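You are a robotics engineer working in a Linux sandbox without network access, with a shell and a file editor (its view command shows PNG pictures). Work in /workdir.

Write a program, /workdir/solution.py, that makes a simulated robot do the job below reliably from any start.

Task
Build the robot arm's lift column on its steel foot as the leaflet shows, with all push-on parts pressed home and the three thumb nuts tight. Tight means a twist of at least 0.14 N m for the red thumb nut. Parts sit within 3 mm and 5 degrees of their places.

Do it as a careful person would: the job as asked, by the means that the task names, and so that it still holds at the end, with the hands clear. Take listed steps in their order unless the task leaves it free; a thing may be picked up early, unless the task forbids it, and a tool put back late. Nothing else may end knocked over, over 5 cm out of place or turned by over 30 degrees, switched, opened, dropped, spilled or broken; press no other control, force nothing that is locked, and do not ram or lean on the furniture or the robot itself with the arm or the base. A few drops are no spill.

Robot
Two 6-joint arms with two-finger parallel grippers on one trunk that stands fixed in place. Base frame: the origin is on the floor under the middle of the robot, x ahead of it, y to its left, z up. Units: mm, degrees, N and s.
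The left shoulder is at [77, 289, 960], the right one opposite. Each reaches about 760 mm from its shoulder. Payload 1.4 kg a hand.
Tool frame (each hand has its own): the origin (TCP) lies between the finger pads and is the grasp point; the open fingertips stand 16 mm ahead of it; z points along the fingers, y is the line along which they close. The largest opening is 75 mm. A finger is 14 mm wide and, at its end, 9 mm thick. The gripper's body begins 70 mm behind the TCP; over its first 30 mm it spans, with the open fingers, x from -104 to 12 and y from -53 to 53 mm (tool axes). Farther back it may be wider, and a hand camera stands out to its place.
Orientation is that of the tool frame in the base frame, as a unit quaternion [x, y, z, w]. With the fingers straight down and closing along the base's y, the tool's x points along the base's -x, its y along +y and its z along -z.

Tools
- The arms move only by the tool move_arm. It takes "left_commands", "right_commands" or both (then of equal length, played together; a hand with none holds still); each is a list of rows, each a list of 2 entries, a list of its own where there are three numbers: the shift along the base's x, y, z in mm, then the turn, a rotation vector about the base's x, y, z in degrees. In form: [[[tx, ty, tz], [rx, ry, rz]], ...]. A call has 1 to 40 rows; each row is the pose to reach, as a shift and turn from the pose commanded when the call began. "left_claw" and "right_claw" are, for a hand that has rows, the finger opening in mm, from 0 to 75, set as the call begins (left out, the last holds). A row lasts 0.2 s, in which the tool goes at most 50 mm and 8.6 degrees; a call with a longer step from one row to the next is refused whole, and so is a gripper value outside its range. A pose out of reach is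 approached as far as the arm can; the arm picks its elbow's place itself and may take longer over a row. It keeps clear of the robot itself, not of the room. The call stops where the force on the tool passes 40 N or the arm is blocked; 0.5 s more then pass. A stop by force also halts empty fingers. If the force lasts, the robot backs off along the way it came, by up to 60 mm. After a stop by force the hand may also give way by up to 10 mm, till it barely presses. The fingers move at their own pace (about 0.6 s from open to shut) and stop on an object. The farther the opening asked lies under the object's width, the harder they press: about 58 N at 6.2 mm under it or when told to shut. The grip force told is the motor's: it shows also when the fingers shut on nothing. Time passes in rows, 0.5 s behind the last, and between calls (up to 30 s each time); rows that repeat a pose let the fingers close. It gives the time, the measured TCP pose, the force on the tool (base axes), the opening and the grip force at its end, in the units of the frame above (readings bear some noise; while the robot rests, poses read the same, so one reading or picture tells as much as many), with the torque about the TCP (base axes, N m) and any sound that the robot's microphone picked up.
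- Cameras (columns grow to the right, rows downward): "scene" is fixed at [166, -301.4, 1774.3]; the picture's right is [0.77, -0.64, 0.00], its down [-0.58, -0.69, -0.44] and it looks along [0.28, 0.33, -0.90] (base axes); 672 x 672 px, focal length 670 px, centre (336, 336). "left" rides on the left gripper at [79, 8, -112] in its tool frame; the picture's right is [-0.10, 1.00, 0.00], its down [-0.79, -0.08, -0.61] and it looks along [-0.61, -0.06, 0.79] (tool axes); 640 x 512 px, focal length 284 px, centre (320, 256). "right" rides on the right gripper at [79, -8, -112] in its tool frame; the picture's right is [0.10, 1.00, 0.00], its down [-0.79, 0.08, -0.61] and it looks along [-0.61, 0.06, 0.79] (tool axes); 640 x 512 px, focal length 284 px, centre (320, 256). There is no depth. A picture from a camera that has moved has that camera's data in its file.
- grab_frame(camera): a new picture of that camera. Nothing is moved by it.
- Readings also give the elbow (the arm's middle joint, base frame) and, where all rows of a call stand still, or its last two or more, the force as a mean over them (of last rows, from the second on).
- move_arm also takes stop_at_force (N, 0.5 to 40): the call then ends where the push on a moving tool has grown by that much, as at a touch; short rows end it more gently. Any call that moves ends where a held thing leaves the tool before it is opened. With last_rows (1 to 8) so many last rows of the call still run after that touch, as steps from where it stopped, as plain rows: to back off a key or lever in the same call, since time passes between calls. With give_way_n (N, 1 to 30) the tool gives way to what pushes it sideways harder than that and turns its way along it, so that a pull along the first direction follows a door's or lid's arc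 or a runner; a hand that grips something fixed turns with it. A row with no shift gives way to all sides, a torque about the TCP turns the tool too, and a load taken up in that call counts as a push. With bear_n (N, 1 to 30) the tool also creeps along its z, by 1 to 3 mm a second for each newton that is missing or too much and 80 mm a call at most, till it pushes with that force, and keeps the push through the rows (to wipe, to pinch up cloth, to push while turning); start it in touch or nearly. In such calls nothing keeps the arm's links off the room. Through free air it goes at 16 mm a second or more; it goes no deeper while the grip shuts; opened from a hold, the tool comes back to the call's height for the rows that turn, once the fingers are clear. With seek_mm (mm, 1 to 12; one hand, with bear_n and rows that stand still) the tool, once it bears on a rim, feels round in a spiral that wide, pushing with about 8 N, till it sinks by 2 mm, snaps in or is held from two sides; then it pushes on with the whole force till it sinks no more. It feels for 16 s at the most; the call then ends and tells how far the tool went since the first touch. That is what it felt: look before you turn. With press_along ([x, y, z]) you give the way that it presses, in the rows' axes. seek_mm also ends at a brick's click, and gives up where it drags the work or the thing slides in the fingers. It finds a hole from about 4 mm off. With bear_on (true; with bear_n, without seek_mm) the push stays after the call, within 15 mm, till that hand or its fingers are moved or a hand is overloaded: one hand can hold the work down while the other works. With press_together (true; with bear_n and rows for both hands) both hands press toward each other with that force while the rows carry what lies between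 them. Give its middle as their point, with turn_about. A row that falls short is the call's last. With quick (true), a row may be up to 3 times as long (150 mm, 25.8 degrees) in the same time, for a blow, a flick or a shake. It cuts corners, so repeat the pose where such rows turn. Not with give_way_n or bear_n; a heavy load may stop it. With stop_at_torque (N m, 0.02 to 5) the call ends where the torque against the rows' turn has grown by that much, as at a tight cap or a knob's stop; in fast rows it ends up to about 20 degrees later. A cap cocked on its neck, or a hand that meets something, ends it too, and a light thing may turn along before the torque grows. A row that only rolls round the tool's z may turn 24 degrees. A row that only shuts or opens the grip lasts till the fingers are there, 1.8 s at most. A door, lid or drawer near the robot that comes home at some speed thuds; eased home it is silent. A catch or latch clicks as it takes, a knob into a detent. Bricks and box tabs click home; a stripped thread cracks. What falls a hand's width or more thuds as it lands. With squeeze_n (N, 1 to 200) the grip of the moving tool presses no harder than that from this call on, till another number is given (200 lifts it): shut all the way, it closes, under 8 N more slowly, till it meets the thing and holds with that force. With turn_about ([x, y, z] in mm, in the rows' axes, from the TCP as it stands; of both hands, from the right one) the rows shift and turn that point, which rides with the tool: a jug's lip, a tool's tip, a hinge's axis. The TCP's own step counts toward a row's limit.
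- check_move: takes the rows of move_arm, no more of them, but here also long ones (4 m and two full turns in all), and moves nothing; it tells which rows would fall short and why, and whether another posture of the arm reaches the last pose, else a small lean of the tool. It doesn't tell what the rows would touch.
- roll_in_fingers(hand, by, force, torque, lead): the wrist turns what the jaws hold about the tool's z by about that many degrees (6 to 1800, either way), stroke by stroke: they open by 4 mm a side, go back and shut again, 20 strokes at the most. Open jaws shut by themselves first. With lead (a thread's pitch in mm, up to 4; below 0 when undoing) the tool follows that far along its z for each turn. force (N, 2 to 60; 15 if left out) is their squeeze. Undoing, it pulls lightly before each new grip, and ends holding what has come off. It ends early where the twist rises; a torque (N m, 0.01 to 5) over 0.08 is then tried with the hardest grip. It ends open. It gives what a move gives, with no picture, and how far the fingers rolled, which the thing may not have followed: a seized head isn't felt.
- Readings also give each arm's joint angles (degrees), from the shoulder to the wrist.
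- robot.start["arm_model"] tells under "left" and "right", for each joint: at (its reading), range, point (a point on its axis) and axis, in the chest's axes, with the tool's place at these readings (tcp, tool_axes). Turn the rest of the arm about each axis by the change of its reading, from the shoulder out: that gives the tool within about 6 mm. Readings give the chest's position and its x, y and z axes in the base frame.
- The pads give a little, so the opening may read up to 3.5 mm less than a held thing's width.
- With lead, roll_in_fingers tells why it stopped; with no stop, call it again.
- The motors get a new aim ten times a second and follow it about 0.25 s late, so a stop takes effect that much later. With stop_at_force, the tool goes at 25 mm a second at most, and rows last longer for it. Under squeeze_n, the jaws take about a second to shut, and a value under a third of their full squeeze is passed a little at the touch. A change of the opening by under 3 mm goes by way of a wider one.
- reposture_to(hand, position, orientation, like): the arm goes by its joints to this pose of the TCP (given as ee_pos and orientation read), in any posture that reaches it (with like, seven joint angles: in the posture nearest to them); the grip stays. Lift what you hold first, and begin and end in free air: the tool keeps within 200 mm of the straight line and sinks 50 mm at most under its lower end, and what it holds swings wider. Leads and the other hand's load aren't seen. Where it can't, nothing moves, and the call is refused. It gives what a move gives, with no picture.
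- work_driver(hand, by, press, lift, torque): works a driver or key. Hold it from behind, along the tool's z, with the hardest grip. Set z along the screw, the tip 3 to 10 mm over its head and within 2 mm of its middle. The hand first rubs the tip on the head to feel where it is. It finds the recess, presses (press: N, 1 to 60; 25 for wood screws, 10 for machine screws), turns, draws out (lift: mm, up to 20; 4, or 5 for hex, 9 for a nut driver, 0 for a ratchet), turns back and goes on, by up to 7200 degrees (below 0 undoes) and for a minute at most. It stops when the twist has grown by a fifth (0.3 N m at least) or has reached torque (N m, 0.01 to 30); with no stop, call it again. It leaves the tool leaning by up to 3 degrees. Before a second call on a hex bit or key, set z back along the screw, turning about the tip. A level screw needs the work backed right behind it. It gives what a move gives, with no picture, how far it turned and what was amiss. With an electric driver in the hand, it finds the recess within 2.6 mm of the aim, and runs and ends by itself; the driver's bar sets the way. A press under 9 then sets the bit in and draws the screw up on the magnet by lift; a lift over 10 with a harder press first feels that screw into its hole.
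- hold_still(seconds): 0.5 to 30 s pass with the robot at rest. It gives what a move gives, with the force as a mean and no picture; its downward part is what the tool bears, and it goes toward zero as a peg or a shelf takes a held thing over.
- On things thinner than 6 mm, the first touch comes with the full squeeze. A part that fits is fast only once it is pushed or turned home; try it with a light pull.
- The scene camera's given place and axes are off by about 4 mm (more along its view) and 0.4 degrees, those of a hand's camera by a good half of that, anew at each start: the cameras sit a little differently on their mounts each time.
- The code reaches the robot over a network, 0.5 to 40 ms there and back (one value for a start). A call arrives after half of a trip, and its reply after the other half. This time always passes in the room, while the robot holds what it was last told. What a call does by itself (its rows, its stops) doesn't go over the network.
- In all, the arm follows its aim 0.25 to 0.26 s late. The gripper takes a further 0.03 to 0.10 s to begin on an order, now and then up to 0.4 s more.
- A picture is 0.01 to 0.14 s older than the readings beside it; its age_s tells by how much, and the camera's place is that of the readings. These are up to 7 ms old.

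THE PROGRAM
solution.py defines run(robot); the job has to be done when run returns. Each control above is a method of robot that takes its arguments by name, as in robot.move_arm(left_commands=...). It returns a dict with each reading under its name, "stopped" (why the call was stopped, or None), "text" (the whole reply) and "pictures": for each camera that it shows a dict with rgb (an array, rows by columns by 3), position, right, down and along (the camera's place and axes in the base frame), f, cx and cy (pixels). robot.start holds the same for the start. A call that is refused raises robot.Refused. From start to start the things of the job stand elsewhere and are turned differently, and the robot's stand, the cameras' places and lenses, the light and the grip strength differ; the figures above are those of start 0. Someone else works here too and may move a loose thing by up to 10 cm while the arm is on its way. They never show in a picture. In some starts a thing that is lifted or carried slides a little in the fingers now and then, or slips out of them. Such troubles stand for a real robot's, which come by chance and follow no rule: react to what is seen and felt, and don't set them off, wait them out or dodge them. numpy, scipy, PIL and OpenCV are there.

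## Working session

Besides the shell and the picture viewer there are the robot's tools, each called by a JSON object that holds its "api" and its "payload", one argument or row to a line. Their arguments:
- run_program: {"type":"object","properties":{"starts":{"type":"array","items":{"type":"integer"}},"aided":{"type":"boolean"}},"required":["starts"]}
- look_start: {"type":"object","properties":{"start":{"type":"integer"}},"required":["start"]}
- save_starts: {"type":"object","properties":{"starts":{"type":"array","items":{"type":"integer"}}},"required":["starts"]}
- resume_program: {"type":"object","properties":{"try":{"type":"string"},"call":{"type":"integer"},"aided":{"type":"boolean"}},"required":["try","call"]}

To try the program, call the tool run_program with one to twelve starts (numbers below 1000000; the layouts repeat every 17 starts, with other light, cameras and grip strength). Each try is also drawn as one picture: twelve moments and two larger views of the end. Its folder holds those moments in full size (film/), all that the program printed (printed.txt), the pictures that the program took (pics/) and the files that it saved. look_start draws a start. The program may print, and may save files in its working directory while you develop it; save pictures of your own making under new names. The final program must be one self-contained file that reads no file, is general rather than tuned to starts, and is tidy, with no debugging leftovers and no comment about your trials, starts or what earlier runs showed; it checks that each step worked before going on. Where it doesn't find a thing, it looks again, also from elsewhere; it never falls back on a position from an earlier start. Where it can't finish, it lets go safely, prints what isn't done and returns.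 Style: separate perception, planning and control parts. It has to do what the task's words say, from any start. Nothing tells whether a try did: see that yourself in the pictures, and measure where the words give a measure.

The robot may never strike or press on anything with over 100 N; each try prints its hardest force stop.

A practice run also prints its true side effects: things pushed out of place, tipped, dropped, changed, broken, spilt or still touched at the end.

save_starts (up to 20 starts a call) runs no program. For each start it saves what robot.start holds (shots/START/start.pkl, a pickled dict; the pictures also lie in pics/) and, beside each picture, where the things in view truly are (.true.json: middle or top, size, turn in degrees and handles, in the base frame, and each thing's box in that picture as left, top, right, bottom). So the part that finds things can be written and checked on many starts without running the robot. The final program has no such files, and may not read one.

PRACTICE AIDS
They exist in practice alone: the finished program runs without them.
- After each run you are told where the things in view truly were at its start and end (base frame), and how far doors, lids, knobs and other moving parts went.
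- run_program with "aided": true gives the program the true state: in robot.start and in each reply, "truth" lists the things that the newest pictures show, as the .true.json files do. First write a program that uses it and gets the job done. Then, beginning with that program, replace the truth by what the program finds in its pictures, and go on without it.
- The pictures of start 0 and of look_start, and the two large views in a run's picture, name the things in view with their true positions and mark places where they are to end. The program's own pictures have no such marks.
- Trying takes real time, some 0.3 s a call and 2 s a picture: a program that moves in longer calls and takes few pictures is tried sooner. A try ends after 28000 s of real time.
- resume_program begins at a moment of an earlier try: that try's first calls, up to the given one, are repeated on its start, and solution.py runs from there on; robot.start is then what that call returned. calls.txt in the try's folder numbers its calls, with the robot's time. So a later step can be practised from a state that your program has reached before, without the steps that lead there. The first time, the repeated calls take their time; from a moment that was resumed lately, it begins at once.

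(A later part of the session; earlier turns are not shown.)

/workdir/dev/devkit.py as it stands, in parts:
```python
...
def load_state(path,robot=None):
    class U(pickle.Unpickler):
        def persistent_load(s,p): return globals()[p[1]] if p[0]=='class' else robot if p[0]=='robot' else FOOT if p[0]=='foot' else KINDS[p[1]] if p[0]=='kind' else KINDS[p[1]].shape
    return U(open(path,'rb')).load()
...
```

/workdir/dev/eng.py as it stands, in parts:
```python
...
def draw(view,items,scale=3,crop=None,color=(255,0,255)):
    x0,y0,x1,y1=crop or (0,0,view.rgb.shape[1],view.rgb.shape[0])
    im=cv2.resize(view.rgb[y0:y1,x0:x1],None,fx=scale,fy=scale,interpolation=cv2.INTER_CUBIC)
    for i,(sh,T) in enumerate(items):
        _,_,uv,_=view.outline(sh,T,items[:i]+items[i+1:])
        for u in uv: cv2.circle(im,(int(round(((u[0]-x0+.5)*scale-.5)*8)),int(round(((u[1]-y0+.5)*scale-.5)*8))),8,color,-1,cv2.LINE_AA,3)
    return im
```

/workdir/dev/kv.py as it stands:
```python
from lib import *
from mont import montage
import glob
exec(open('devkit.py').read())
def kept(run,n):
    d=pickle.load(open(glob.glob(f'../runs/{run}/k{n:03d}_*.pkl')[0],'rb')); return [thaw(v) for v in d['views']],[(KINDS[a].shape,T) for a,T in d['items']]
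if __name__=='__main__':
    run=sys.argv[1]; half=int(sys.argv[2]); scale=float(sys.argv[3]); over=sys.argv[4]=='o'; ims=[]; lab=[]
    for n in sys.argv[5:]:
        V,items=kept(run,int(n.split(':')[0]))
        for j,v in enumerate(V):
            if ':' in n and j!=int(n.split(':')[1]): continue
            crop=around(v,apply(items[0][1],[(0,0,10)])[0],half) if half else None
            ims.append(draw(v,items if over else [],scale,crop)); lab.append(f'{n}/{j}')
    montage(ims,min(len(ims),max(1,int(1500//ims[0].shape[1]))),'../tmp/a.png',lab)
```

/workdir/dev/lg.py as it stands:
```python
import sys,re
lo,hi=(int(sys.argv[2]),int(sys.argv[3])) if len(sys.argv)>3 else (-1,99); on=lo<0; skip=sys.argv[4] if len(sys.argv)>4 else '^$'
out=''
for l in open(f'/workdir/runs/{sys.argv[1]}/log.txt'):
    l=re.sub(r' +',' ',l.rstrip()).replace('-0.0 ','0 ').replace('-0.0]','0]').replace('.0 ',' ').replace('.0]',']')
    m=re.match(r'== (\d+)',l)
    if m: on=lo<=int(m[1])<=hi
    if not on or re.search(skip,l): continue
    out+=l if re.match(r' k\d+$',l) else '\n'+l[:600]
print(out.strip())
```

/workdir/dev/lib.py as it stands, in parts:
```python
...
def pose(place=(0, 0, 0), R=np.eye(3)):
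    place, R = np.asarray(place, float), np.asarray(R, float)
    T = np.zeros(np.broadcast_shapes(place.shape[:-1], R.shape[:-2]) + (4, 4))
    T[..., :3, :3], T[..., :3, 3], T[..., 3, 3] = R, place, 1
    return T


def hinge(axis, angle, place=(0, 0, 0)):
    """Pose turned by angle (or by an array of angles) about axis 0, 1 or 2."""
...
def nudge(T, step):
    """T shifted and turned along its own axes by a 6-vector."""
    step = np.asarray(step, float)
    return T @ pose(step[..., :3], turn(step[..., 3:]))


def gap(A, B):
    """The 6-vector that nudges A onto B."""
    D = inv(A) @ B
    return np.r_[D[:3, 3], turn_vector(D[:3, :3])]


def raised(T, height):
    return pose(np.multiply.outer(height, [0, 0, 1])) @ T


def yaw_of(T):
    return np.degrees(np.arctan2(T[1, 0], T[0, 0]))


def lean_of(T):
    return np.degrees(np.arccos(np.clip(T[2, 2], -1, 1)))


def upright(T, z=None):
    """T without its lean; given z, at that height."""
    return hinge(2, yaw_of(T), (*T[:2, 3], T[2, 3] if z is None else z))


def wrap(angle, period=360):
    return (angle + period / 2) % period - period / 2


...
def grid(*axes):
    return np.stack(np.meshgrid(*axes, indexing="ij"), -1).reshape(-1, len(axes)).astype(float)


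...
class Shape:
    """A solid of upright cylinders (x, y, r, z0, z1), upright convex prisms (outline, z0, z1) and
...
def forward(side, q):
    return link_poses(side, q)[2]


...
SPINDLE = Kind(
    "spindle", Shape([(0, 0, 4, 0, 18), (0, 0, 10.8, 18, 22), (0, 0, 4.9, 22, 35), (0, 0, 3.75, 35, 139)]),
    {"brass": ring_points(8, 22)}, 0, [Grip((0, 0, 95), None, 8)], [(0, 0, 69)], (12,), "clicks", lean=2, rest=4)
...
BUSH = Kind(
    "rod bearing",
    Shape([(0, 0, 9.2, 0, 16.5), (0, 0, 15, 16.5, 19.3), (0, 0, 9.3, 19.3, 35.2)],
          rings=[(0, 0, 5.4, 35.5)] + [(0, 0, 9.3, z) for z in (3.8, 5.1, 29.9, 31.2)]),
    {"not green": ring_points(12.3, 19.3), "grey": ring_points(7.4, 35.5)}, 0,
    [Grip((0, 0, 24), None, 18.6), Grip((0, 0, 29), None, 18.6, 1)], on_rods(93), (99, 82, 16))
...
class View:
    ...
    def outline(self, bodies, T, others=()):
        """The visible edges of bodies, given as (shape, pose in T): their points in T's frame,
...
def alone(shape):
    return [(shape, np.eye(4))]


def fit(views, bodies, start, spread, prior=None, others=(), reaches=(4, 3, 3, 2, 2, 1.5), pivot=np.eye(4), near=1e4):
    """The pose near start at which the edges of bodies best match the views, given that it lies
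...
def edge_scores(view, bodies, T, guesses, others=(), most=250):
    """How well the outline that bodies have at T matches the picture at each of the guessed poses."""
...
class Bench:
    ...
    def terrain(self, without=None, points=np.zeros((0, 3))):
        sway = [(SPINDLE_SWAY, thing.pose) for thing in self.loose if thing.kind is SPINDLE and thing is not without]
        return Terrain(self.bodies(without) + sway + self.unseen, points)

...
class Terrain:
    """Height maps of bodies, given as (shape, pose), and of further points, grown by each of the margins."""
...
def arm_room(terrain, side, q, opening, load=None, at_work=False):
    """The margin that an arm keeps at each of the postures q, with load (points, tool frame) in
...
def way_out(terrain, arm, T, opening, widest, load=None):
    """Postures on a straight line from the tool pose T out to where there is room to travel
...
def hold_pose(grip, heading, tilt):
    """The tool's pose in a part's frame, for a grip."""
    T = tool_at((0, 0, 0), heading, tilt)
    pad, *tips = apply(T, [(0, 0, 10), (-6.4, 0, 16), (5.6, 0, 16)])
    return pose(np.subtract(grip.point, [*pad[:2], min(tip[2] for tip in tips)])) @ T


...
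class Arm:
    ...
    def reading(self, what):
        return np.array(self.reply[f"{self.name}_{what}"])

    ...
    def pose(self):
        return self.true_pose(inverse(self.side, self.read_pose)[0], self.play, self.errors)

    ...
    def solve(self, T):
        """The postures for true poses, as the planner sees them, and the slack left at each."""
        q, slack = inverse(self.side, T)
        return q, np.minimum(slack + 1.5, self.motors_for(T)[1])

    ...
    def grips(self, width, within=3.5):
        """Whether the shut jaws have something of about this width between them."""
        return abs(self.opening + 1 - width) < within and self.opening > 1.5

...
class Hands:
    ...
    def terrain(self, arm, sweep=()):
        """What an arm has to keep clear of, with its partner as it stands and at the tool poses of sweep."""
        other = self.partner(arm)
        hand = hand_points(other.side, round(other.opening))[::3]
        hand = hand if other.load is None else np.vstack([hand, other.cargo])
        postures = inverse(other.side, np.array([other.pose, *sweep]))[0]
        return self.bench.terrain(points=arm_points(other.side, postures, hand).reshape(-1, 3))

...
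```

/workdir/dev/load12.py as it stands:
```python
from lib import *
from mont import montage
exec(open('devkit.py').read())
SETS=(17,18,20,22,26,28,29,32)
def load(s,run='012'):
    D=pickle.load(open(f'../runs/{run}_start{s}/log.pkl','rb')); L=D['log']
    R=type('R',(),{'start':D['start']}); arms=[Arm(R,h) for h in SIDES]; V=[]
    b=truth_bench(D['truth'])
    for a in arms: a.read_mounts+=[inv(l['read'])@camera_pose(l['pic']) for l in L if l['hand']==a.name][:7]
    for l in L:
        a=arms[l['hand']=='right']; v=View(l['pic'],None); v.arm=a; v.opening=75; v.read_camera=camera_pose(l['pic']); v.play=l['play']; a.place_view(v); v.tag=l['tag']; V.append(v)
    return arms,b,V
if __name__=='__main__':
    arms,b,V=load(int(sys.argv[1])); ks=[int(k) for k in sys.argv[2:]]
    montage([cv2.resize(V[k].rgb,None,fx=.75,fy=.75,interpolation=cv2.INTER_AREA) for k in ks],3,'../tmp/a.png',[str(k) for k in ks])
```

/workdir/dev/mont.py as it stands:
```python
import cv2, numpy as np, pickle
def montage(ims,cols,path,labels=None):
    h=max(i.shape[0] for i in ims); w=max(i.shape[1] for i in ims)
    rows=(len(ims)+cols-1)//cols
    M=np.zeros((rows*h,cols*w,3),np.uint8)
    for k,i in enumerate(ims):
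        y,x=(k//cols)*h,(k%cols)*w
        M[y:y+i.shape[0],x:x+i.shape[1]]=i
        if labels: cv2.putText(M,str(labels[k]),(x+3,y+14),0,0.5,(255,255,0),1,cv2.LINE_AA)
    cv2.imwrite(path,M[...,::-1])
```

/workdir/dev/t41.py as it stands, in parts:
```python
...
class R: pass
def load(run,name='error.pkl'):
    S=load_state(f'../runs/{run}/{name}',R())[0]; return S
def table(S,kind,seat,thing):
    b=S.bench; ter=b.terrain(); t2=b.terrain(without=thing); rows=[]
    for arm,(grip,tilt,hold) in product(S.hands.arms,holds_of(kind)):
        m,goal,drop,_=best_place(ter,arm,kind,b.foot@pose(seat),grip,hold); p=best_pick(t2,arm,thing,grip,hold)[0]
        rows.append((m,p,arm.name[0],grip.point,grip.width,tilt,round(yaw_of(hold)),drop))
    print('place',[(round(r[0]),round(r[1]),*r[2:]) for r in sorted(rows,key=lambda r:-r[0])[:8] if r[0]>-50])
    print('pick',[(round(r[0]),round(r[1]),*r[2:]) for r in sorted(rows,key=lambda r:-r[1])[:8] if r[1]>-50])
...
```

View /workdir/tmp/a.png

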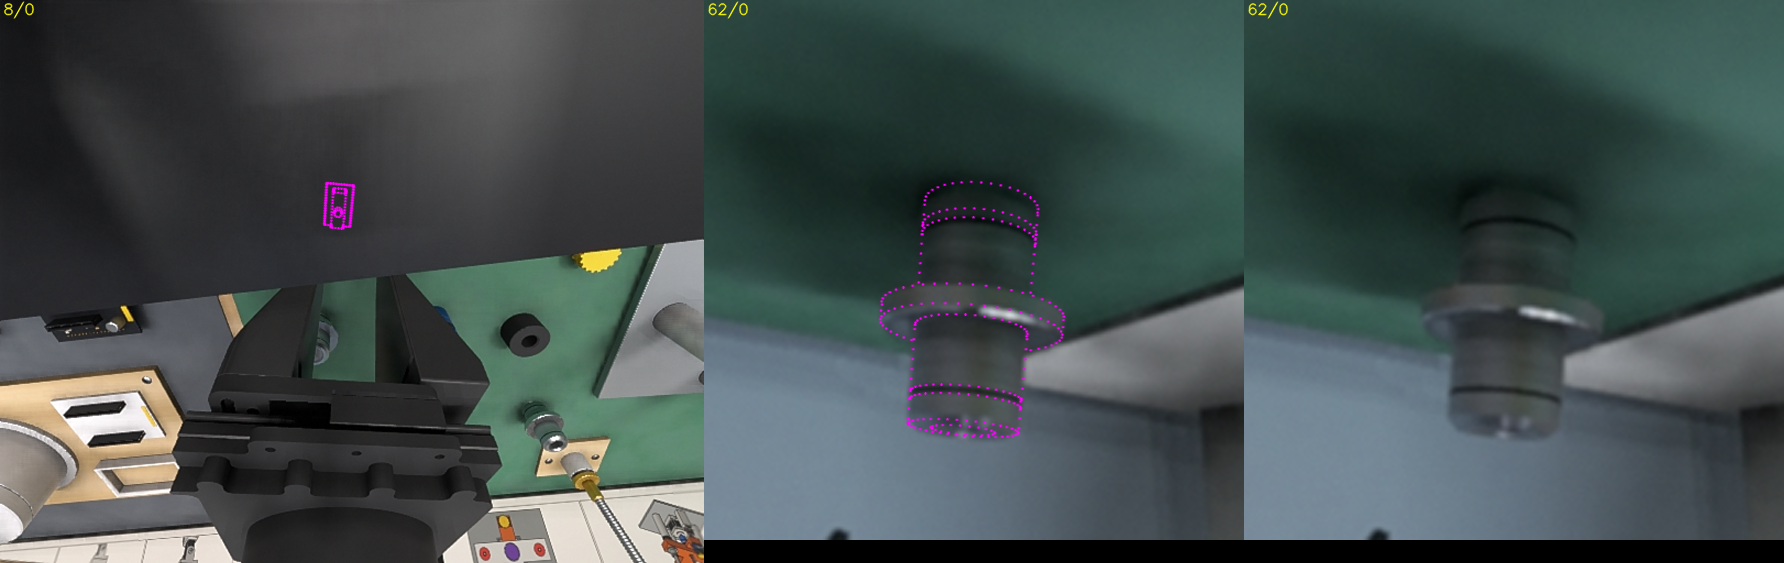

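```bash
cd /workdir/dev; grep -h "pick fit 0.[0-6]" ../runs/02[6-9]*/log.txt ../runs/03*/log.txt | sort | awk '{print $3,$4,$5,$6}' | tr '\n' ';'; cat > t52.py <<'E'
from t41 import *
import time
S=load('030_start74'); b=S.bench
t=[t for t in b.loose if t.kind is BUSH][0]; print(t.pose[:3,3],lean_of(t.pose)); table(S,BUSH,BUSH.seats[2],t)
S2=load('030_start74','state10.pkl'); t2=[t for t in S2.bench.loose if t.kind is BUSH][0]; print(t2.pose[:3,3]); table(S2,BUSH,BUSH.seats[2],t2)
arm=S.hands.arms[1]; ter=b.terrain(without=t)
for g in BUSH.grips:
  for tilt in (45,48,51,56,60,63):
    tools=t.pose@hinge(2,np.arange(0,360,6))@hold_pose(g,0,tilt)
    q,sl=arm.solve(raised(tools[:,None],np.array([0,15,40.]))); ok=np.flatnonzero(sl.min(1)>-3)
    print(g.point[2],tilt,[(round(wrap(yaw_of(tools[k])-180)),round(sl[k].min()),int(arm_room(ter,-1,q[k],37,at_work=True).min())) for k in ok])
print(b.unseen[0][0].pieces[0].min(0), [ (p.min(0),p.max(0)) for p in b.unseen[0][0].pieces[1:2]])
E
python t52.py
```

```text
0.00 [-5.5 -8.8 -2.1;0.00 [-5.6 -8.8 -2.1;0.00 [-5.7 -8.7 -2.1;0.00 [5.6 4.9 6.9;0.00 [6.6 6.7 4.8;0.09 [-5.8 3.2 -1.3;0.13 [6.5 -10.2 0.1;0.17 [-5.7 0.6 -0.3;0.21 [6.6 1.5 1.0;0.23 [-10.2 1.7 0.5;0.26 [2.5 -13.2 -0.1;0.27 [-0.2 -11.8 0.3;0.49 [-0.2 0.4 0.4;0.51 [0.1 0.3 -0.7;0.52 [0.9 -0.4 -0.4;0.53 [0.1 0.3 0.0;0.57 [-0.5 0.4 -1.2;0.57 [7.1 -2.1 0.1;0.59 [-1.1 -0.4 -0.0;0.61 [0.0 0.4 -0.7;0.61 [0.3 -0.0 -0.4;0.62 [2.2 -9.7 0.0;0.63 [-0.8 -2.3 -0.6;0.63 [0.0 1.0 -0.7;0.63 [0.8 0.3 -0.8;0.63 [1.2 3.0 -0.3;0.64 [-0.0 -1.7 -0.4;0.64 [0.9 1.5 -0.6;0.66 [-0.1 -1.1 -0.6;0.66 [0.9 0.2 -0.4;0.67 [-0.2 0.6 -0.2;0.67 [-0.9 0.2 -0.4;0.67 [-1.3 1.4 1.7;0.67 [-2.3 -0.2 0.1;0.67 [4.4 0.4 0.4;0.68 [0.2 -0.6 -0.0;0.69 [-0.1 0.2 -0.5;0.69 [-1.3 -1.1 -0.1;0.69 [0.4 -0.5 0.8;0.69 [0.8 0.6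 0.2;0.69 [1.2 0.2 -0.4;0.69 [1.8 1.6 -0.6;[ 723.69 -213.45  742.09] 0.03985112040676404
place [(14, -99, 'l', (0, 0, 29), 18.6, 32, 180, 0), (14, -99, 'l', (0, 0, 24), 18.6, 39, 180, 0), (14, -99, 'l', (0, 0, 29), 18.6, 39, 180, 0), (14, -99, 'l', (0, 0, 24), 18.6, 45, 180, 0), (14, -99, 'l', (0, 0, 29), 18.6, 45, 180, 0), (14, -99, 'l', (0, 0, 24), 18.6, 51, 180, 0), (14, -99, 'l', (0, 0, 29), 18.6, 51, 180, 0), (14, -99, 'l', (0, 0, 24), 18.6, 56, 180, 0)]
pick []
[ 722.32 -214.54  742.15]
place [(15, -99, 'l', (0, 0, 29), 18.6, 45, 180, 0), (15, -99, 'l', (0, 0, 24), 18.6, 51, 180, 0), (15, -99, 'l', (0, 0, 29), 18.6, 51, 180, 0), (15, -99, 'l', (0, 0, 24), 18.6, 56, 180, 0), (15, -99, 'l', (0, 0, 29), 18.6, 56, 180, 0), (15, -99, 'l', (0, 0, 24), 18.6, 60, 180, 0), (15, -99, 'l', (0, 0, 29), 18.6, 60, 180, 0), (15, -99, 'r', (0, 0, 24), 18.6, 56, 180, 0)]
pick [(15, 4, 'r', (0, 0, 24), 18.6, 60, 180, 0), (15, 4, 'r', (0, 0, 29), 18.6, 60, 180, 0)]
24 45 [(0, 6, -1), (6, 7, -1), (12, 7, -1), (18, 5, -1), (24, 1, -1), (-12, -1, -1), (-6, 3, -1)]
24 48 [(0, 17, -1), (6, 19, -1), (12, 18, -1), (18, 16, -1), (24, 12, -1), (30, 7, -1), (36, -1, -1), (-18, 3, -1), (-12, 10, -1), (-6, 14, -1)]
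24 51 [(0, 28, -1), (6, 30, -1), (12, 29, -1), (18, 27, -1), (24, 23, -1), (30, 17, -1), (36, 9, -1), (42, 0, -1), (-24, 5, -1), (-18, 13, -1), (-12, 20, -1), (-6, 25, -1)]
24 56 [(0, 45, -1), (6, 47, -1), (12, 46, -1), (18, 44, -1), (24, 39, -1), (30, 33, -1), (36, 25, -1), (42, 15, -1), (48, 2, -1), (-30, 9, -1), (-24, 20, -1), (-18, 29, -1), (-12, 36, -1), (-6, 42, -1)]
24 60 [(0, 52, -1), (6, 53, -1), (12, 53, -1), (18, 52, 0), (24, 51, 0), (30, 45, -1), (36, 36, -1), (42, 25, -1), (48, 13, -1), (54, -2, -1), (-36, 6, -1), (-30, 19, -1), (-24, 31, -1), (-18, 41, -1), (-12, 48, -1), (-6, 52, -1)]
24 63 [(0, 53, -1), (6, 53, -1), (12, 53, -1), (18, 52, -1), (24, 51, -1), (30, 49, -1), (36, 43, -1), (42, 32, -1), (48, 20, -1), (54, 5, -1), (-36, 13, -1), (-30, 27, -1), (-24, 38, -1), (-18, 48, -1), (-12, 51, -1), (-6, 52, -1)]
29 45 [(0, 5, -1), (6, 7, -1), (12, 6, -1), (18, 4, -1), (24, 1, -1), (-12, -2, -1), (-6, 3, -1)]
29 48 [(0, 17, -1), (6, 18, -1), (12, 18, -1), (18, 15, -1), (24, 12, -1), (30, 6, -1), (36, -1, -1), (-18, 3, -1), (-12, 9, -1), (-6, 14, -1)]
29 51 [(0, 28, -1), (6, 29, -1), (12, 29, -1), (18, 26, -1), (24, 22, -1), (30, 16, -1), (36, 9, -1), (42, -1, -1), (-24, 4, -1), (-18, 13, -1), (-12, 20, -1), (-6, 25, -1)]
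29 56 [(0, 45, -1), (6, 46, -1), (12, 46, -1), (18, 43, -1), (24, 39, -1), (30, 33, -1), (36, 24, -1), (42, 14, -1), (48, 2, -1), (-30, 8, -1), (-24, 20, -1), (-18, 29, -1), (-12, 36, -1), (-6, 42, -1)]
29 60 [(0, 53, -1), (6, 53, -1), (12, 53, -1), (18, 53, 0), (24, 51, 0), (30, 45, -1), (36, 36, -1), (42, 25, -1), (48, 12, -1), (54, -2, -1), (-36, 5, -1), (-30, 19, -1), (-24, 31, -1), (-18, 41, -1), (-12, 48, -1), (-6, 52, -1)]
29 63 [(0, 53, -1), (6, 54, -1), (12, 54, 0), (18, 53, 2), (24, 52, 2), (30, 49, -1), (36, 43, -1), (42, 33, -1), (48, 20, -1), (54, 5, -1), (-36, 13, -1), (-30, 27, -1), (-24, 39, -1), (-18, 48, -1), (-12, 52, -1), (-6, 53, -1)]
[ 847. -900.    0.] [(array([ 150., -900.,    0.]), array([1200., -319.,   50.]))]
```

```bash
cd /workdir/dev; cat > t53.py <<'E'
from t41 import *
S=load('030_start74'); b=S.bench
t=[t for t in b.loose if t.kind is BUSH][0]
arm=S.hands.arms[1]
bodies=[('leaf',b.fixtures[0]),('beyond',b.unseen[0])]+[(x.kind.name[:5]+str(x.pose[:2,3].round()),(x.kind.shape,x.pose)) for x in b.loose if x is not t]
T={n:Terrain([x]) for n,x in bodies}
g=BUSH.grips[1]
for tilt in (45,51,56,60):
  for h in (0,12,24,36):
    tool=upright(t.pose); tool=pose(t.pose[:3,3])@hold_pose(g,h,tilt)
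    q,sl=arm.solve(raised(tool,np.array([0,15,40.])))
    print(tilt,h,round(sl.min()),[(n,r) for n in T if (r:=int(arm_room(T[n],-1,q,37,at_work=True).min()))<9 ])
for r in sorted(glob.glob('../runs/030*/state1.pkl')+glob.glob('../runs/028*/state1.pkl')):
    S=load_state(r,R())[0]; b=S.bench; sp=[x for x in b.loose if x.kind is SPINDLE][0]
    print(r[8:19],(b.fixtures[0][1][:2,3]-sp.pose[:2,3]).round(),(b.mat-sp.pose[:2,3]).round().ravel(),sp.pose[:2,3].round())
E
python t53.py; python kv.py 030_start74 0 1.5 n 62
```

```text
45 0 5 [('leaf', -1)]
45 12 6 [('leaf', -1)]
45 24 0 [('leaf', -1)]
45 36 -12 [('leaf', -1), ('beyond', 0)]
51 0 28 [('leaf', -1)]
51 12 29 [('leaf', -1)]
51 24 22 [('leaf', -1)]
51 36 9 [('leaf', -1), ('beyond', -1)]
56 0 45 [('leaf', -1), ('pinio[ 554. -211.]', 6)]
56 12 46 [('leaf', -1)]
56 24 39 [('leaf', -1)]
56 36 24 [('leaf', 0), ('beyond', -1)]
60 0 53 [('leaf', -1), ('pinio[ 554. -211.]', -1)]
60 12 53 [('leaf', -1)]
60 24 51 [('leaf', 0)]
60 36 36 [('leaf', 4), ('beyond', -1)]
028_start68 [59. 58.] [-291. -268.  251.  378.] [601. -44.]
028_start69 [61. 55.] [-289. -269.  247.  379.] [495. -45.]
028_start70 [62. 55.] [-290. -267.  252.  377.] [632. -49.]
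028_start72 [52. 75.] [-290. -267.  248.  379.] [498. -99.]
028_start73 [53. 66.] [-289. -270.  247.  378.] [543. -96.]
028_start79 [64. 98.] [-290. -270.  252.  376.] [490.   6.]
030_start71 [59. 56.] [-283. -268.  251.  378.] [437. -46.]
030_start74 [53. 47.] [-289. -267.  245.  377.] [587.   3.]
030_start75 [64. 97.] [-290. -267.  248.  379.] [582. -47.]
030_start76 [65. 56.] [-293. -268.  253.  380.] [591.  16.]
030_start78 [59. 56.] [-291. -270.  251.  376.] [495. -44.]
030_start79 [63. 99.] [-289. -269.  251.  379.] [491.   5.]
030_start80 [58. 78.] [-290. -268.  250.  378.] [538.   6.]
030_start81 [59.  9.] [-291. -269.  249.  377.] [483. 103.]
```

View /workdir/tmp/a.png

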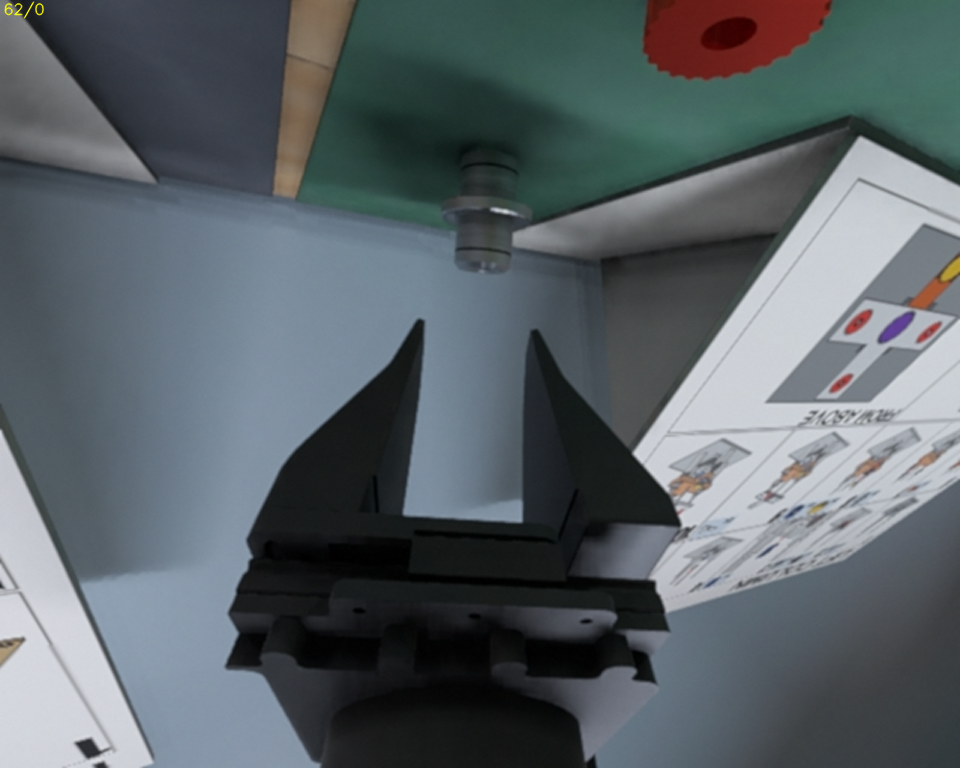

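```bash
cd /workdir/dev; cat t43.py | head -30; cat mont.py; cat > t54.py <<'E'
from t41 import *
from PIL import Image
def survey_views(run,name='state1.pkl'):
    S=load(run,name); out=[]
    pics={}
    for f in sorted(glob.glob(f'../runs/{run}/pics/*t.json'))[:90]:
        j=json.load(open(f)); pics[f]=np.array(j.get('position',j.get('pos',[0,0,0])))
    for v in S.views:
        f=min(pics,key=lambda f:np.linalg.norm(pics[f]-v.read_camera[:3,3]))
        if np.linalg.norm(pics[f]-v.read_camera[:3,3])<0.3:
            v.rgb=np.array(Image.open(f[:-4]+'png').convert('RGB')); out.append(v)
    return S,out
def face(w=210,L=297,a=60,z0=2):
    x,z=L*np.cos(np.radians(a)),z0+L*np.sin(np.radians(a))
    c=[(0,-w,z0),(0,w,z0),(x,w,z),(x,-w,z)]
    return Shape(hulls=[np.vstack([np.add(c,(1,0,-.5)),np.add(c,(3,0,-1.5))])],lines=list(zip(c,c[1:]+c[:1])))
if __name__=='__main__':
    S,V=survey_views(sys.argv[1]); print(len(V),len(S.views)); T=S.bench.fixtures[0][1]; F=face()
    V=sorted(V,key=lambda v:-len(v.outline(alone(F),T)[0]))[:4]
    montage([draw(v,[(F,T)],1.2) for v in V],2,'../tmp/a.png',['']*4)
E
cat ../runs/030_start74/pics/004_left.json; python t54.py 030_start74
```

```text
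from load12 import *
import lib
for run,s in [('012',s) for s in SETS]+[('013',s) for s in (34,37,43)]:
    arms,b,V=load(s,run); V=V[:10]; t0=time.time(); mat=find_mat(V); out=[]
    for v in V:
        T=spot_foot(v,mat); out.append('-' if T is None else fmt(gap(b.foot,T)[[0,1,5]].round()).replace('.0',''))
    print(s,f'L{s%17}',mat.ravel(),*out,round(time.time()-t0),flush=True)
import cv2, numpy as np, pickle
def montage(ims,cols,path,labels=None):
    h=max(i.shape[0] for i in ims); w=max(i.shape[1] for i in ims)
    rows=(len(ims)+cols-1)//cols
    M=np.zeros((rows*h,cols*w,3),np.uint8)
    for k,i in enumerate(ims):
        y,x=(k//cols)*h,(k%cols)*w
        M[y:y+i.shape[0],x:x+i.shape[1]]=i
        if labels: cv2.putText(M,str(labels[k]),(x+3,y+14),0,0.5,(255,255,0),1,cv2.LINE_AA)
    cv2.imwrite(path,M[...,::-1])
{"position": [250.7, 162.3, 1093.9], "right": [0.6488, 0.7606, 0.0265], "down": [0.4546, -0.4153, 0.7879], "along": [0.6102, -0.4992, -0.6152], "f": 284.5, "cx": 320.0, "cy": 256.0, "age_s": 0.096}65 65
```

View /workdir/tmp/a.png

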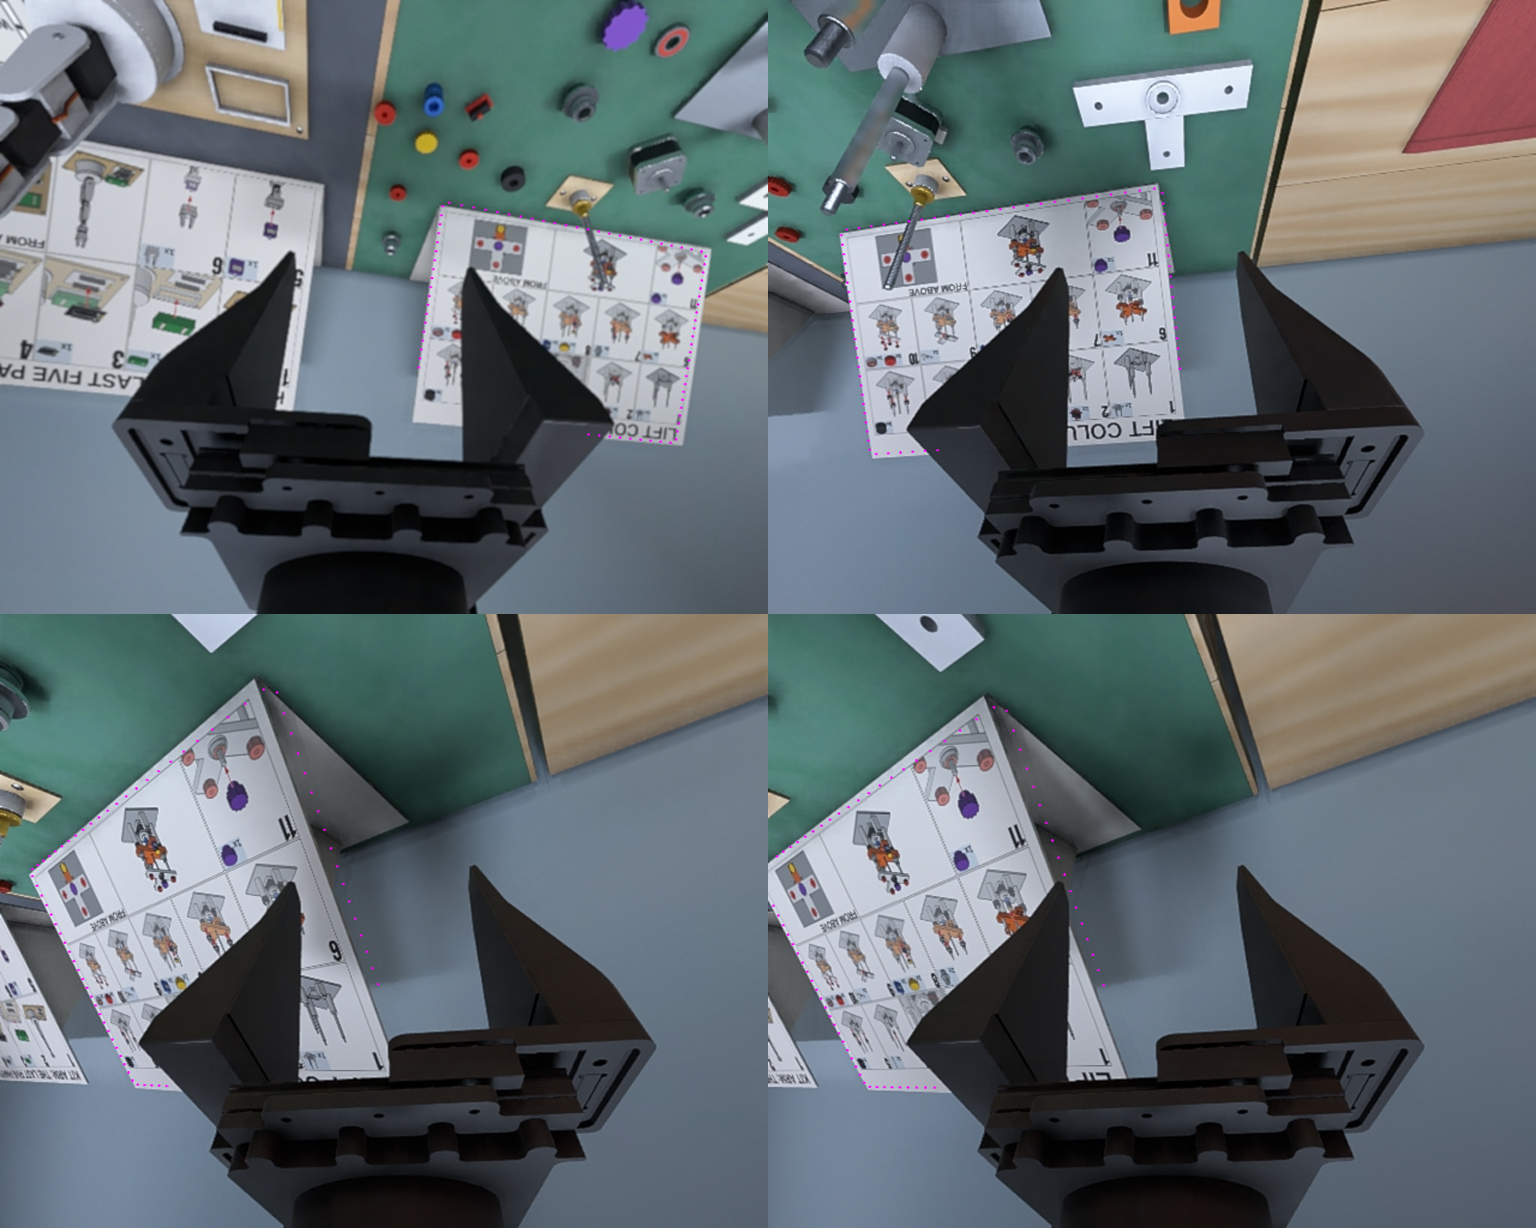

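```bash
cd /workdir/dev; cat > t55.py <<'E'
from t54 import *
import time
F=face()
for run in ['030_start71','030_start74','030_start75','030_start76','030_start78','030_start79','030_start80','030_start81','028_start72','028_start73']:
    S,V=survey_views(run); V=V[:10]; T=S.bench.fixtures[0][1]; t0=time.time()
    steps=np.arange(-16,17,2.); guesses=nudge(T,grid(steps,steps,[0],[0],[0],np.arange(-6,7,1.)))
    sc=sum(edge_scores(v,alone(F),T,guesses) for v in V); G=guesses[sc.argmax()]
    r=fit(V,alone(F),G,[10,10,.3,.05,.05,3],reaches=(4,3,2,2))
    r2=fit(V,alone(F),G,[10,10,3,2,2,3],reaches=(4,3,2,2))
    print(run,gap(T,G)[[0,1,5]],gap(T,r.pose),round(r.quality,2),r.edges,gap(T,r2.pose),round(r2.quality,2),round(time.time()-t0,1),flush=True)
E
python t55.py
```

```text
030_start71 [0. 0. 0.] [-0.56 -1.06  0.32 -0.05  0.02  0.04] 0.65 540 [-1.28 -1.2   1.67 -0.17  0.52 -0.  ] 0.65 3.4
030_start74 [-2. -2.  2.] [-2.8  -3.43  1.34  0.   -0.07  2.01] 0.5 509 [-4.54 -3.74  4.06 -0.03 -0.5   1.71] 0.59 3.5
030_start75 [0. 0. 0.] [-1.51  0.28  1.1  -0.   -0.05 -0.48] 0.53 498 [-3.14  0.55  3.39 -0.17  0.24 -0.72] 0.52 3.5
030_start76 [ 0. -4.  1.] [-1.16 -4.18  0.75 -0.02  0.    0.96] 0.61 494 [-3.24 -4.28  3.06  0.01  0.78  1.02] 0.68 3.5
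030_start78 [ 0. -2.  0.] [-0.44 -1.25  0.47 -0.01 -0.04  0.29] 0.58 582 [-0.45 -1.29  0.67 -0.16 -0.39  0.17] 0.57 3.3
030_start79 [ 0. -4.  0.] [-0.95 -5.84  0.19 -0.11 -0.01  0.1 ] 0.51 505 [-0.55 -4.92 -0.15 -0.86 -0.07 -0.35] 0.6 2.8
030_start80 [-2. -2.  1.] [-2.88 -1.83  1.81  0.04 -0.09  0.88] 0.58 518 [-4.63 -1.76  4.65 -0.04  0.09  0.76] 0.69 2.9
030_start81 [-2.  0. -2.] [-3.09 -0.45  1.58  0.01 -0.09 -1.92] 0.62 479 [-3.87 -0.36  3.05 -0.17 -0.02 -2.1 ] 0.64 3.2Traceback (most recent call last):
  File "/workdir/dev/t55.py", line 5, in <module>
    S,V=survey_views(run); V=V[:10]; T=S.bench.fixtures[0][1]; t0=time.time()
        ~~~~~~~~~~~~^^^^^
  File "/workdir/dev/t54.py", line 9, in survey_views
    f=min(pics,key=lambda f:np.linalg.norm(pics[f]-v.read_camera[:3,3]))
ValueError: min() iterable argument is empty
```

```bash
cd /workdir/dev; cat > t56.py <<'E'
from t41 import *
import time
S=load('030_start81'); b=S.bench; H=S.hands; arm=H.arms[1]; ter=H.terrain(arm)
print(arm.pose[:3,3],arm.pose[:3,2],arm.posture,arm.opening,arm.reading('contact_force'),arm.reply['stopped'],b.fixtures[0][1][:3,3])
for n,x in [('leaf',b.fixtures[0]),('beyond',b.unseen[0])]+[(x.kind.name[:5],(x.kind.shape,x.pose)) for x in b.loose]:
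    print(n,arm_room(Terrain([x]),-1,arm.posture,arm.opening),end=' ')
out=way_out(ter,arm,arm.pose,arm.opening,75); print(len(out),forward(-1,out[-1])[:3,3],arm_room(ter,-1,out,75),arm_room(ter,-1,out,41,at_work=True))
E
python t56.py; cat dry.py
```

```text
[ 536.17 -139.9   772.52] [ 0.18 -0.47 -0.87] [ 31.53  88.87  13.76  83.6  -29.31  54.16] 39.7 [-14.9  -1.1   7.3] stopped in row 2 (right hand): the force on the tool passed its limit at 100 N (the readings are from after the stop); the commanded pose is now the measured one [542. 112. 742.]
leaf [-1] beyond [9] thumb [9] thumb [9] thumb [9] hand  [9] top p [9] ball  [9] pinio [-1] 1 [ 535.37 -140.39  772.5 ] [-1] [-1]
import lib,sys
from lib import *
src=open('devkit.py').read(); exec(src,lib.__dict__); from lib import *
verbose='-v' in sys.argv; notes=[]
class Fake:
    Refused=ValueError
    def __init__(s,start):
        s.start=start; s.r={k:v for k,v in start.items() if k not in('pictures','truth')}; s.r['stopped']=None; s.n=0; s.width=0; s.all=[]; s.truth=[]; s.rows=0; s.clock=0
        s.cmd={h:pose(start[h+'_ee_pos'],Rotation.from_quat(start[h+'_orientation']).as_matrix()) for h in SIDES}
    def move_arm(s,**k):
        s.n+=1
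        for h in SIDES:
            if h+'_commands' in k:
                R=np.array([[[0]*3]*2]+k[h+'_commands'],float); s.rows+=len(R)+1.5
                assert np.linalg.norm(np.diff(R[:,0],axis=0),axis=1).max()<=50,'long row'
                M=turn(R[:,1]); d=turn_vector(M[1:]@M[:-1].transpose(0,2,1)); assert np.linalg.norm(d,axis=1).max()<=(25 if k.get('quick') else 8.6),'wide row'
                T=s.cmd[h]; s.cmd[h]=T=pose(T[:3,3]+R[-1,0],M[-1]@T[:3,:3])
                s.r[h+'_ee_pos']=T[:3,3]; s.r[h+'_orientation']=Rotation.from_matrix(T[:3,:3]).as_quat()
                if h+'_claw' in k: s.r[h+'_grip_width']=k[h+'_claw'] or s.width
        return dict(s.r,stopped='torque' if 'stop_at_torque' in k else None)
def log(*a,end=''):
    if verbose: print(*map(fmt,a))
    if a[0]=='vantage' and a[1]<0.12: notes.append(f'v{a[1]:.2f}')
    if a[0]=='plan': notes.append(('' if a[1] else 'R')+f'{a[2][0]}{a[6]}'+(f' m{a[4]:.0f}' if a[4]<20 and a[1] else '')+(f' d{a[11]}' if a[11] else '')+(' SHAFT' if a[9]==4.6 else '')+(f' s{a[13]:.0f}' if a[13] else ''))
    if a[0]=='TROUBLE': notes.append(f'TR {a[1][8:40]} {a[2][14:]}')
lib.log=log; lib.keep=lib.tell=lambda *a:0
Insertion.sense=lambda s,h:s.arm.pose@s.load.place; Insertion.inspect=lambda s:(0,1)
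Arm.look=lambda s:None; lib.relocate=lambda v,k,T,*a:Fit(T,1,1,0)
ScrewOn.passes=lambda s,g:(s.swing(-s.plan.stroke,3,step=8),True)[1]
Scout.gather=Scout.follow_foot=ScrewOn.centre=lambda *a,**k:None
pick0=Fitter.pick
def pick(s,plan,thing): plan.arm.robot.width=plan.grip.width-1; return pick0(s,plan,thing)
Fitter.pick=pick
def setup(s):
    if isinstance(s,str):
        d=pickle.load(open(f'../shots/0/start.pkl','rb')); R=Fake(d); S=load_state('../runs/'+s,R)[0]; H=S.hands; b=H.bench
        for a in H.arms: a.load=None; T=tool_at((270,470*a.side,1020),39*a.side,10); R.cmd[a.name]=a.aim=T; a.let_go(OPEN)
        for t in b.loose: t.seen=[]
        if 'start71' in s: b.loose.append(Thing(SWITCH,hinge(2,-12,(171,-226,TABLE))))
        return R,H,Fitter(H,S)
    d=pickle.load(open(f'../shots/{s}/start.pkl','rb')); R=Fake(d); arms=[Arm(R,h) for h in SIDES]
    b=truth_bench(sum((json.load(open(f'../shots/{s}/pics/000_{c}.true.json'))['things'] for c in('scene','left','right')),[]))
    rng=np.random.default_rng(s)
    for k in ORDER:
        while sum(t.kind is k for t in b.loose)<len(k.seats):
            t=Thing(k,pose((*b.foot[:2,3],TABLE))); sp=b.free_spots(t); sp=sp[(sp[:,0]>240)&(sp[:,0]<b.mat[1,0]-150)]; t.pose=pose(sp[rng.integers(len(sp))]); b.loose.append(t)
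    H=Hands(arms,b); return R,H,Fitter(H,Scout(H))
if __name__=='__main__':
  lo,hi=map(int,sys.argv[1].split('-'))
  for s in [int(a) if a.isdigit() else a for a in sys.argv[2:] if a!='-v']:
    R,H,F=setup(s); b=H.bench; t0=time.process_time(); print('S',s,end=': ')
    for i,(kind,seat) in enumerate([(k,x) for k in ORDER for x in k.seats][:hi]):
        notes.clear(); n=len(b.built)
        try:
            if i>=lo: F.fit_part(kind,seat)
        except (Trouble,Failure,AssertionError) as e:
            notes.append(f'ERR {e} @'+'>'.join(f.f_code.co_name for f,_ in traceback.walk_tb(e.__traceback__))[18:])
            frames=[f for f,_ in traceback.walk_tb(e.__traceback__)]
            for a in H.arms: a.load=None; T=tool_at((270,470*a.side,1020),39*a.side,10); R.cmd[a.name]=a.aim=T; a.let_go(OPEN)
        if len(b.built)==n:
            b.built.append((kind.shape,pose(seat))); same=[t for t in b.loose if t.kind is kind]
            if len(same)>len(kind.seats)-1-kind.seats.index(seat): b.loose.remove(same[0])
        if i>=lo: print(kind.name.split()[-1][:4],*notes,end='; ',flush=True)
    print('| calls',R.n,'t',round(R.rows*0.2),'cpu',round(time.process_time()-t0),flush=True)
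```

```bash
cd /workdir/dev; for r in ../runs/028* ../runs/030*; do python lg.py $(basename $r) 12 12 2>/dev/null | grep -E "hold|off" | cut -c1-90 | tr '\n' ' '; echo; done; python lg.py 030_start79 10 13 | grep -E "==|plan|pick|TROUB|shut|CUT" | cut -c1-200; sed -n 618,630p ../runs/030_start79/calls.txt; python lg.py 030_start78 10 10 | head -12 | cut -c1-200
```

```text
 hold [-0.1 0 -0.6 0 -5.4 0]  off [-1 -0.8 7.2 -0.3 0.4 0] truth ([1.1 1.9],[19 35],0,6)  off [-0.5 -0.1 0.5 -0.4 -0.2 0] truth ([1 0.9],[12 28],0,5) 
 hold [-0.9 0 0 0 -4.5 0]  off [-3.2 0.2 13 -0.4 -0.1 0] truth ([3.1 1.8],[22 39],0,6)  off [0.2 0.5 -1 -0.2 -0.2 0] truth ([0 -0.1],[8 25],0,6) 
 hold [0.6 0 0.8 0 1.3 0]  off [2.5 -1 11.5 -0.3 0 0] truth ([0.2 2.9],[21 35],0,1)  off [-0.2 0.3 0.3 -0.1 0 0] truth ([-0.9 1],[9 24],0,1) 

 hold [0.2 0 -0.6 0 -1.2 0]  off [-0.6 0.3 7.5 0.1 0.6 0] truth ([1 0],[17 31],0,2)  off [0.7 -0.8 1.1 0.2 0.1 0] truth ([0 0],[10 25],0,1) 
 hold [-0.1 0 0.7 0 -2.4 0]  off [-0.9 -1.9 10.5 -0.4 0.3 0] truth ([-0.9 1],[19 34],0,2)  off [0.4 -0.1 0 0 0.1 0] truth ([1 -0.1],[9 24],0,2) 








 hold [0.1 0 0.9 0 0.3 0]  off [-2.4 -1.7 9.5 0 -0.1 0] truth ([3 1],[19 33],0,0)  off [1.9 1.4 -0.6 0 0 0] truth ([-1 -1],[9 23],0,0)  off [-0.8 -1.8 -0.6 0 -0.3 0] truth ([2 1],[9 23],0,0)  off [0.1 0.1 0 0 -0.2 0] truth ([0 0],[10 23],0,0) 
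 hold [-0.7 0 1 0 -1.3 0]  off [-0.3 -0.7 9.5 -0.2 0.1 0] truth ([0.1 -0.3],[19 33],0,1)  off [0.4 0.7 0.7 0 0 0] truth ([1.3 0.5],[10 24],0,1) 
 hold [-0.3 0 -0.2 0 0.5 0]  off [1.2 1.4 5.9 0.2 -0.1 0] truth ([-1 2],[15 29],0,0)  off [-1.1 -1.5 1.2 -0.1 -0.4 0] truth ([-2 -1],[11 24],0,1)  off [0.5 0.4 1.2 0 0.5 0] truth ([-1 1],[11 24],0,0) 
 hold [1.7 0 -1.5 0 -19.8 0]  off [2.4 1.6 10.8 0.4 -0.5 0] truth ([0.9 -1.2],[19 34],0,4) 
== 10 rod bearing (-58, 0, 93) call 336 t 808.3 cpu 255
 plan True left merit 26.8 tilt -18 grip (0,0,24) 18.6 drop 0 stroke 0 heading -155.8 t 808.3
 pick fit 0.09 [-5.8 3.2 -1.3 -0.1 0 0] k57
 TROUBLE Trouble("it isn't where it was") fit_part:2256>pick:2183>lose:2172
 plan True right merit 28.4 tilt 32 grip (0,0,24) 18.6 drop 0 stroke 0 heading 72.4 t 1131.5
 pick fit 0.57 [-0.5 0.4 -1.2 0 -0.1 0] k58
 shut c438 F [-0.1 0.1 0] w 17.6
 TROUBLE Slipped('it slipped out of the fingers') fit_part:2256>pick:2209>slide:1612>run:1592>drive:1603>send:1579>take:1552
 CUT c440 F [-0.2 -0.5 0.7] w 0.00 stopped in row 1 (right hand): the held thing left
 plan True right merit 28.6 tilt 39 grip (0,0,24) 18.6 drop 0 stroke 0 heading 0.32 t 1410.4
 pick fit 0.73 [-0.4 0.4 -1 0 0 0] k60
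 shut c540 F [-0.1 -0.3 1.9] w 17.8
== 11 servo (0, -52, 99) call 563 t 1513.3 cpu 406
 plan True right merit 28.4 tilt 39 grip (0,0,13) 23 drop 0 stroke 0 heading 102.3 t 1513.3
 pick fit 0.91 [-1.5 -0.4 -0.2 0 -0.2 -1] k65
 shut c572 F [-1.3 -0.2 0.4] w 22.0
== 12 pinion (0, -52, 126) call 588 t 1584.6 cpu 419
 plan True right merit 30.7 tilt -5 grip (0,0,4) 23.4 drop 0 stroke 0 heading -23.7 t 1584.6
 pick fit 0.82 [2.6 2 1.1 0.9 -3.4 0] k70
 shut c597 F [-3.1 -0.2 0.4] w 22.1
== 13 top plate (0, 0, 175) call 614 t 1652.2 cpu 429
 plan True left merit 30.4 tilt 8 grip (-37.7,0.00,2) 36.3 drop 0 stroke 0 heading 12.3 t 1652.2
 pick fit 0.61 [0 0.4 -0.7 -0.1 0 -0.1] k75
 shut c622 F [-0.9 -1 0.9] w 34.6
 TROUBLE Slipped('it slipped out of the fingers') fit_part:2258>put_on:2240>run:1910>travel:1698>run:1592>drive:1603>send:1579>take:1552
 plan True left merit 30.4 tilt 8 grip (-37.7,0.00,2) 36.3 drop 0 stroke 0 heading 12.3 t 1911.2
 pick fit 0.53 [0.1 0.3 0 0.1 -0.1 0] k77
 shut c727 F [-1.1 -0.1 1.9] w 34.5
618 1671.8 s grab_frame
619 1675.5 s move_arm
620 1676.3 s grab_frame
621 1679.0 s move_arm
622 1681.3 s move_arm
623 1683.4 s move_arm
624 1686.9 s move_arm
625 1687.7 s grab_frame
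626 1693.6 s move_arm
627 1694.5 s grab_frame
628 1704.4 s move_arm
629 1708.7 s move_arm
630 1709.6 s grab_frame
== 10 rod bearing (-58, 0, 93) call 519 t 1370.5 cpu 409
 plan True left merit 27.8 tilt 39 grip (0,0,24) 18.6 drop 0 stroke 0 heading -29.7 t 1370.5
 pick fit 0.84 [-0.1 -0.9 -0.1 -0.1 -0.5 0] k57
 closer 0.64 [0.6 0.8 0.5 -0.2 -0.2 0] k58
 hold [1.5 0 2.2 0 -0.8 0]
 shut c527 F [0.3 1.4 -0.8] w 0.00
 TROUBLE Trouble('the fingers have missed it') fit_part:2256>pick:2207>lose:2172
 plan True left merit 28 tilt 51 grip (0,0,24) 18.6 drop 0 stroke 0 heading -89.7 t 1629.0
 pick fit 0.74 [0.6 0.6 0.6 -0.3 -0.3 0] k59
 closer 0.80 [-0.3 0.8 0.5 -0.1 -0.2 0] k60
 hold [-0.3 0 -0.2 0 -0.5 0]
 shut c629 F [-0.3 -0.8 0.8] w 17.0
```

```bash
cd /workdir/dev; for r in 030_start80 030_start78 028_start68; do grep "^==" ../runs/$r/log.txt | awk '{print $2, $(NF-4), $(NF-2), $NF}' | tr '\n' ';'; echo; ls ../runs/$r/pics/*.png 2>/dev/null | wc -l; stat -c '%y' ../runs/$r/solution.py ../runs/$r/log.txt | cut -c12-19; done; for r in ../runs/030*; do echo $r $(stat -c '%y' $r/solution.py $r/state0.pkl $r/log.txt | cut -c12-19); done; free -m; df -h /workdir | tail -1; du -sh ../runs; nproc
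```

```text
0 27 74.6 49;1 67 168.2 88;2 94 210.5 95;3 133 279.1 109;4 163 346.5 177;5 193 441.1 193;6 222 536.2 213;7 251 619.9 230;8 278 702.8 244;9 307 781.3 255;10 338 863.2 265;11 374 1001.5 322;12 400 1065.8 330;13 432 1137.7 340;14 462 1223.7 354;15 492 1304.4 367;16 564 1552.0 382;17 630 1774.9 394;18 697 1994.7 403;99 end 730 2079.5;
220
17:16:21
18:43:16
0 36 83.9 44;1 253 599.2 258;2 294 700.7 268;3 319 769.9 277;4 344 838.4 286;5 374 924.5 346;6 400 1044.0 361;7 431 1130.9 372;8 455 1197.8 385;9 485 1278.2 397;10 519 1370.5 409;11 652 1724.1 483;12 690 1820.3 498;13 722 1895.2 511;14 757 1978.9 522;15 794 2060.2 533;16 863 2284.6 544;17 925 2498.9 556;18 1003 2775.1 583;99 end 1030 2853.8;
361
17:15:06
19:06:28
0 33 76.9 36;1 79 166.0 70;2 103 204.3 78;3 139 255.0 87;4 164 293.2 94;5 193 336.1 105;6 222 389.8 115;7 262 450.5 128;8 293 501.4 140;9 324 547.7 148;10 354 594.6 156;11 393 650.9 165;12 417 689.5 175;13 438 726.2 182;14 487 802.2 202;15 526 858.9 215;16 603 1031.6 227;17 675 1202.9 240;18 739 1366.3 250;99 end 765 1411.7;
0
14:28:00
15:17:44
../runs/030_start71 17:15:47 17:21:47 17:50:03
../runs/030_start74 17:15:07 17:38:06 18:25:52
../runs/030_start75 17:15:47 17:23:26 17:26:46
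../runs/030_start76 17:15:06 17:19:08 17:26:57
../runs/030_start77 17:15:03 17:18:39 17:41:17
../runs/030_start78 17:15:06 17:19:13 19:06:28
../runs/030_start79 17:15:41 17:19:33 19:04:18
../runs/030_start80 17:16:21 17:20:11 18:43:16
../runs/030_start81 17:15:43 17:20:53 18:16:47
               total        used        free      shared  buff/cache   available
Mem:            3987         335        3392          13         485        3651
Swap:              0           0           0
/dev/vda        252G  5.5G   76G   7% /
4.0G	../runs
2
```

```bash
cd /workdir/dev; python kv.py 030_start78 110 2.2 o 57 58 59; python - <<'E'
from kv import *
for n in (57,58,59):
    V,it=kept('030_start78',n); print(V[0].tool[:3,3],it[0][1][:3,3])
E
sed -n 520,530p ../runs/030_start78/calls.txt
```

```text
[ 406.03 -194.88  816.91] [ 410.23 -196.93  741.55]
[ 405.72 -190.23  785.14] [ 411.24 -196.63  742.02]
[ 454.39 -224.92  811.35] [ 460.19 -231.47  742.2 ]
520 1384.7 s move_arm
521 1389.0 s move_arm
522 1393.1 s move_arm
523 1394.0 s grab_frame
524 1397.8 s move_arm
525 1398.6 s grab_frame
526 1401.4 s move_arm
527 1403.2 s move_arm
528 1404.9 s move_arm
529 1407.0 s move_arm
530 1409.1 s move_arm
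```

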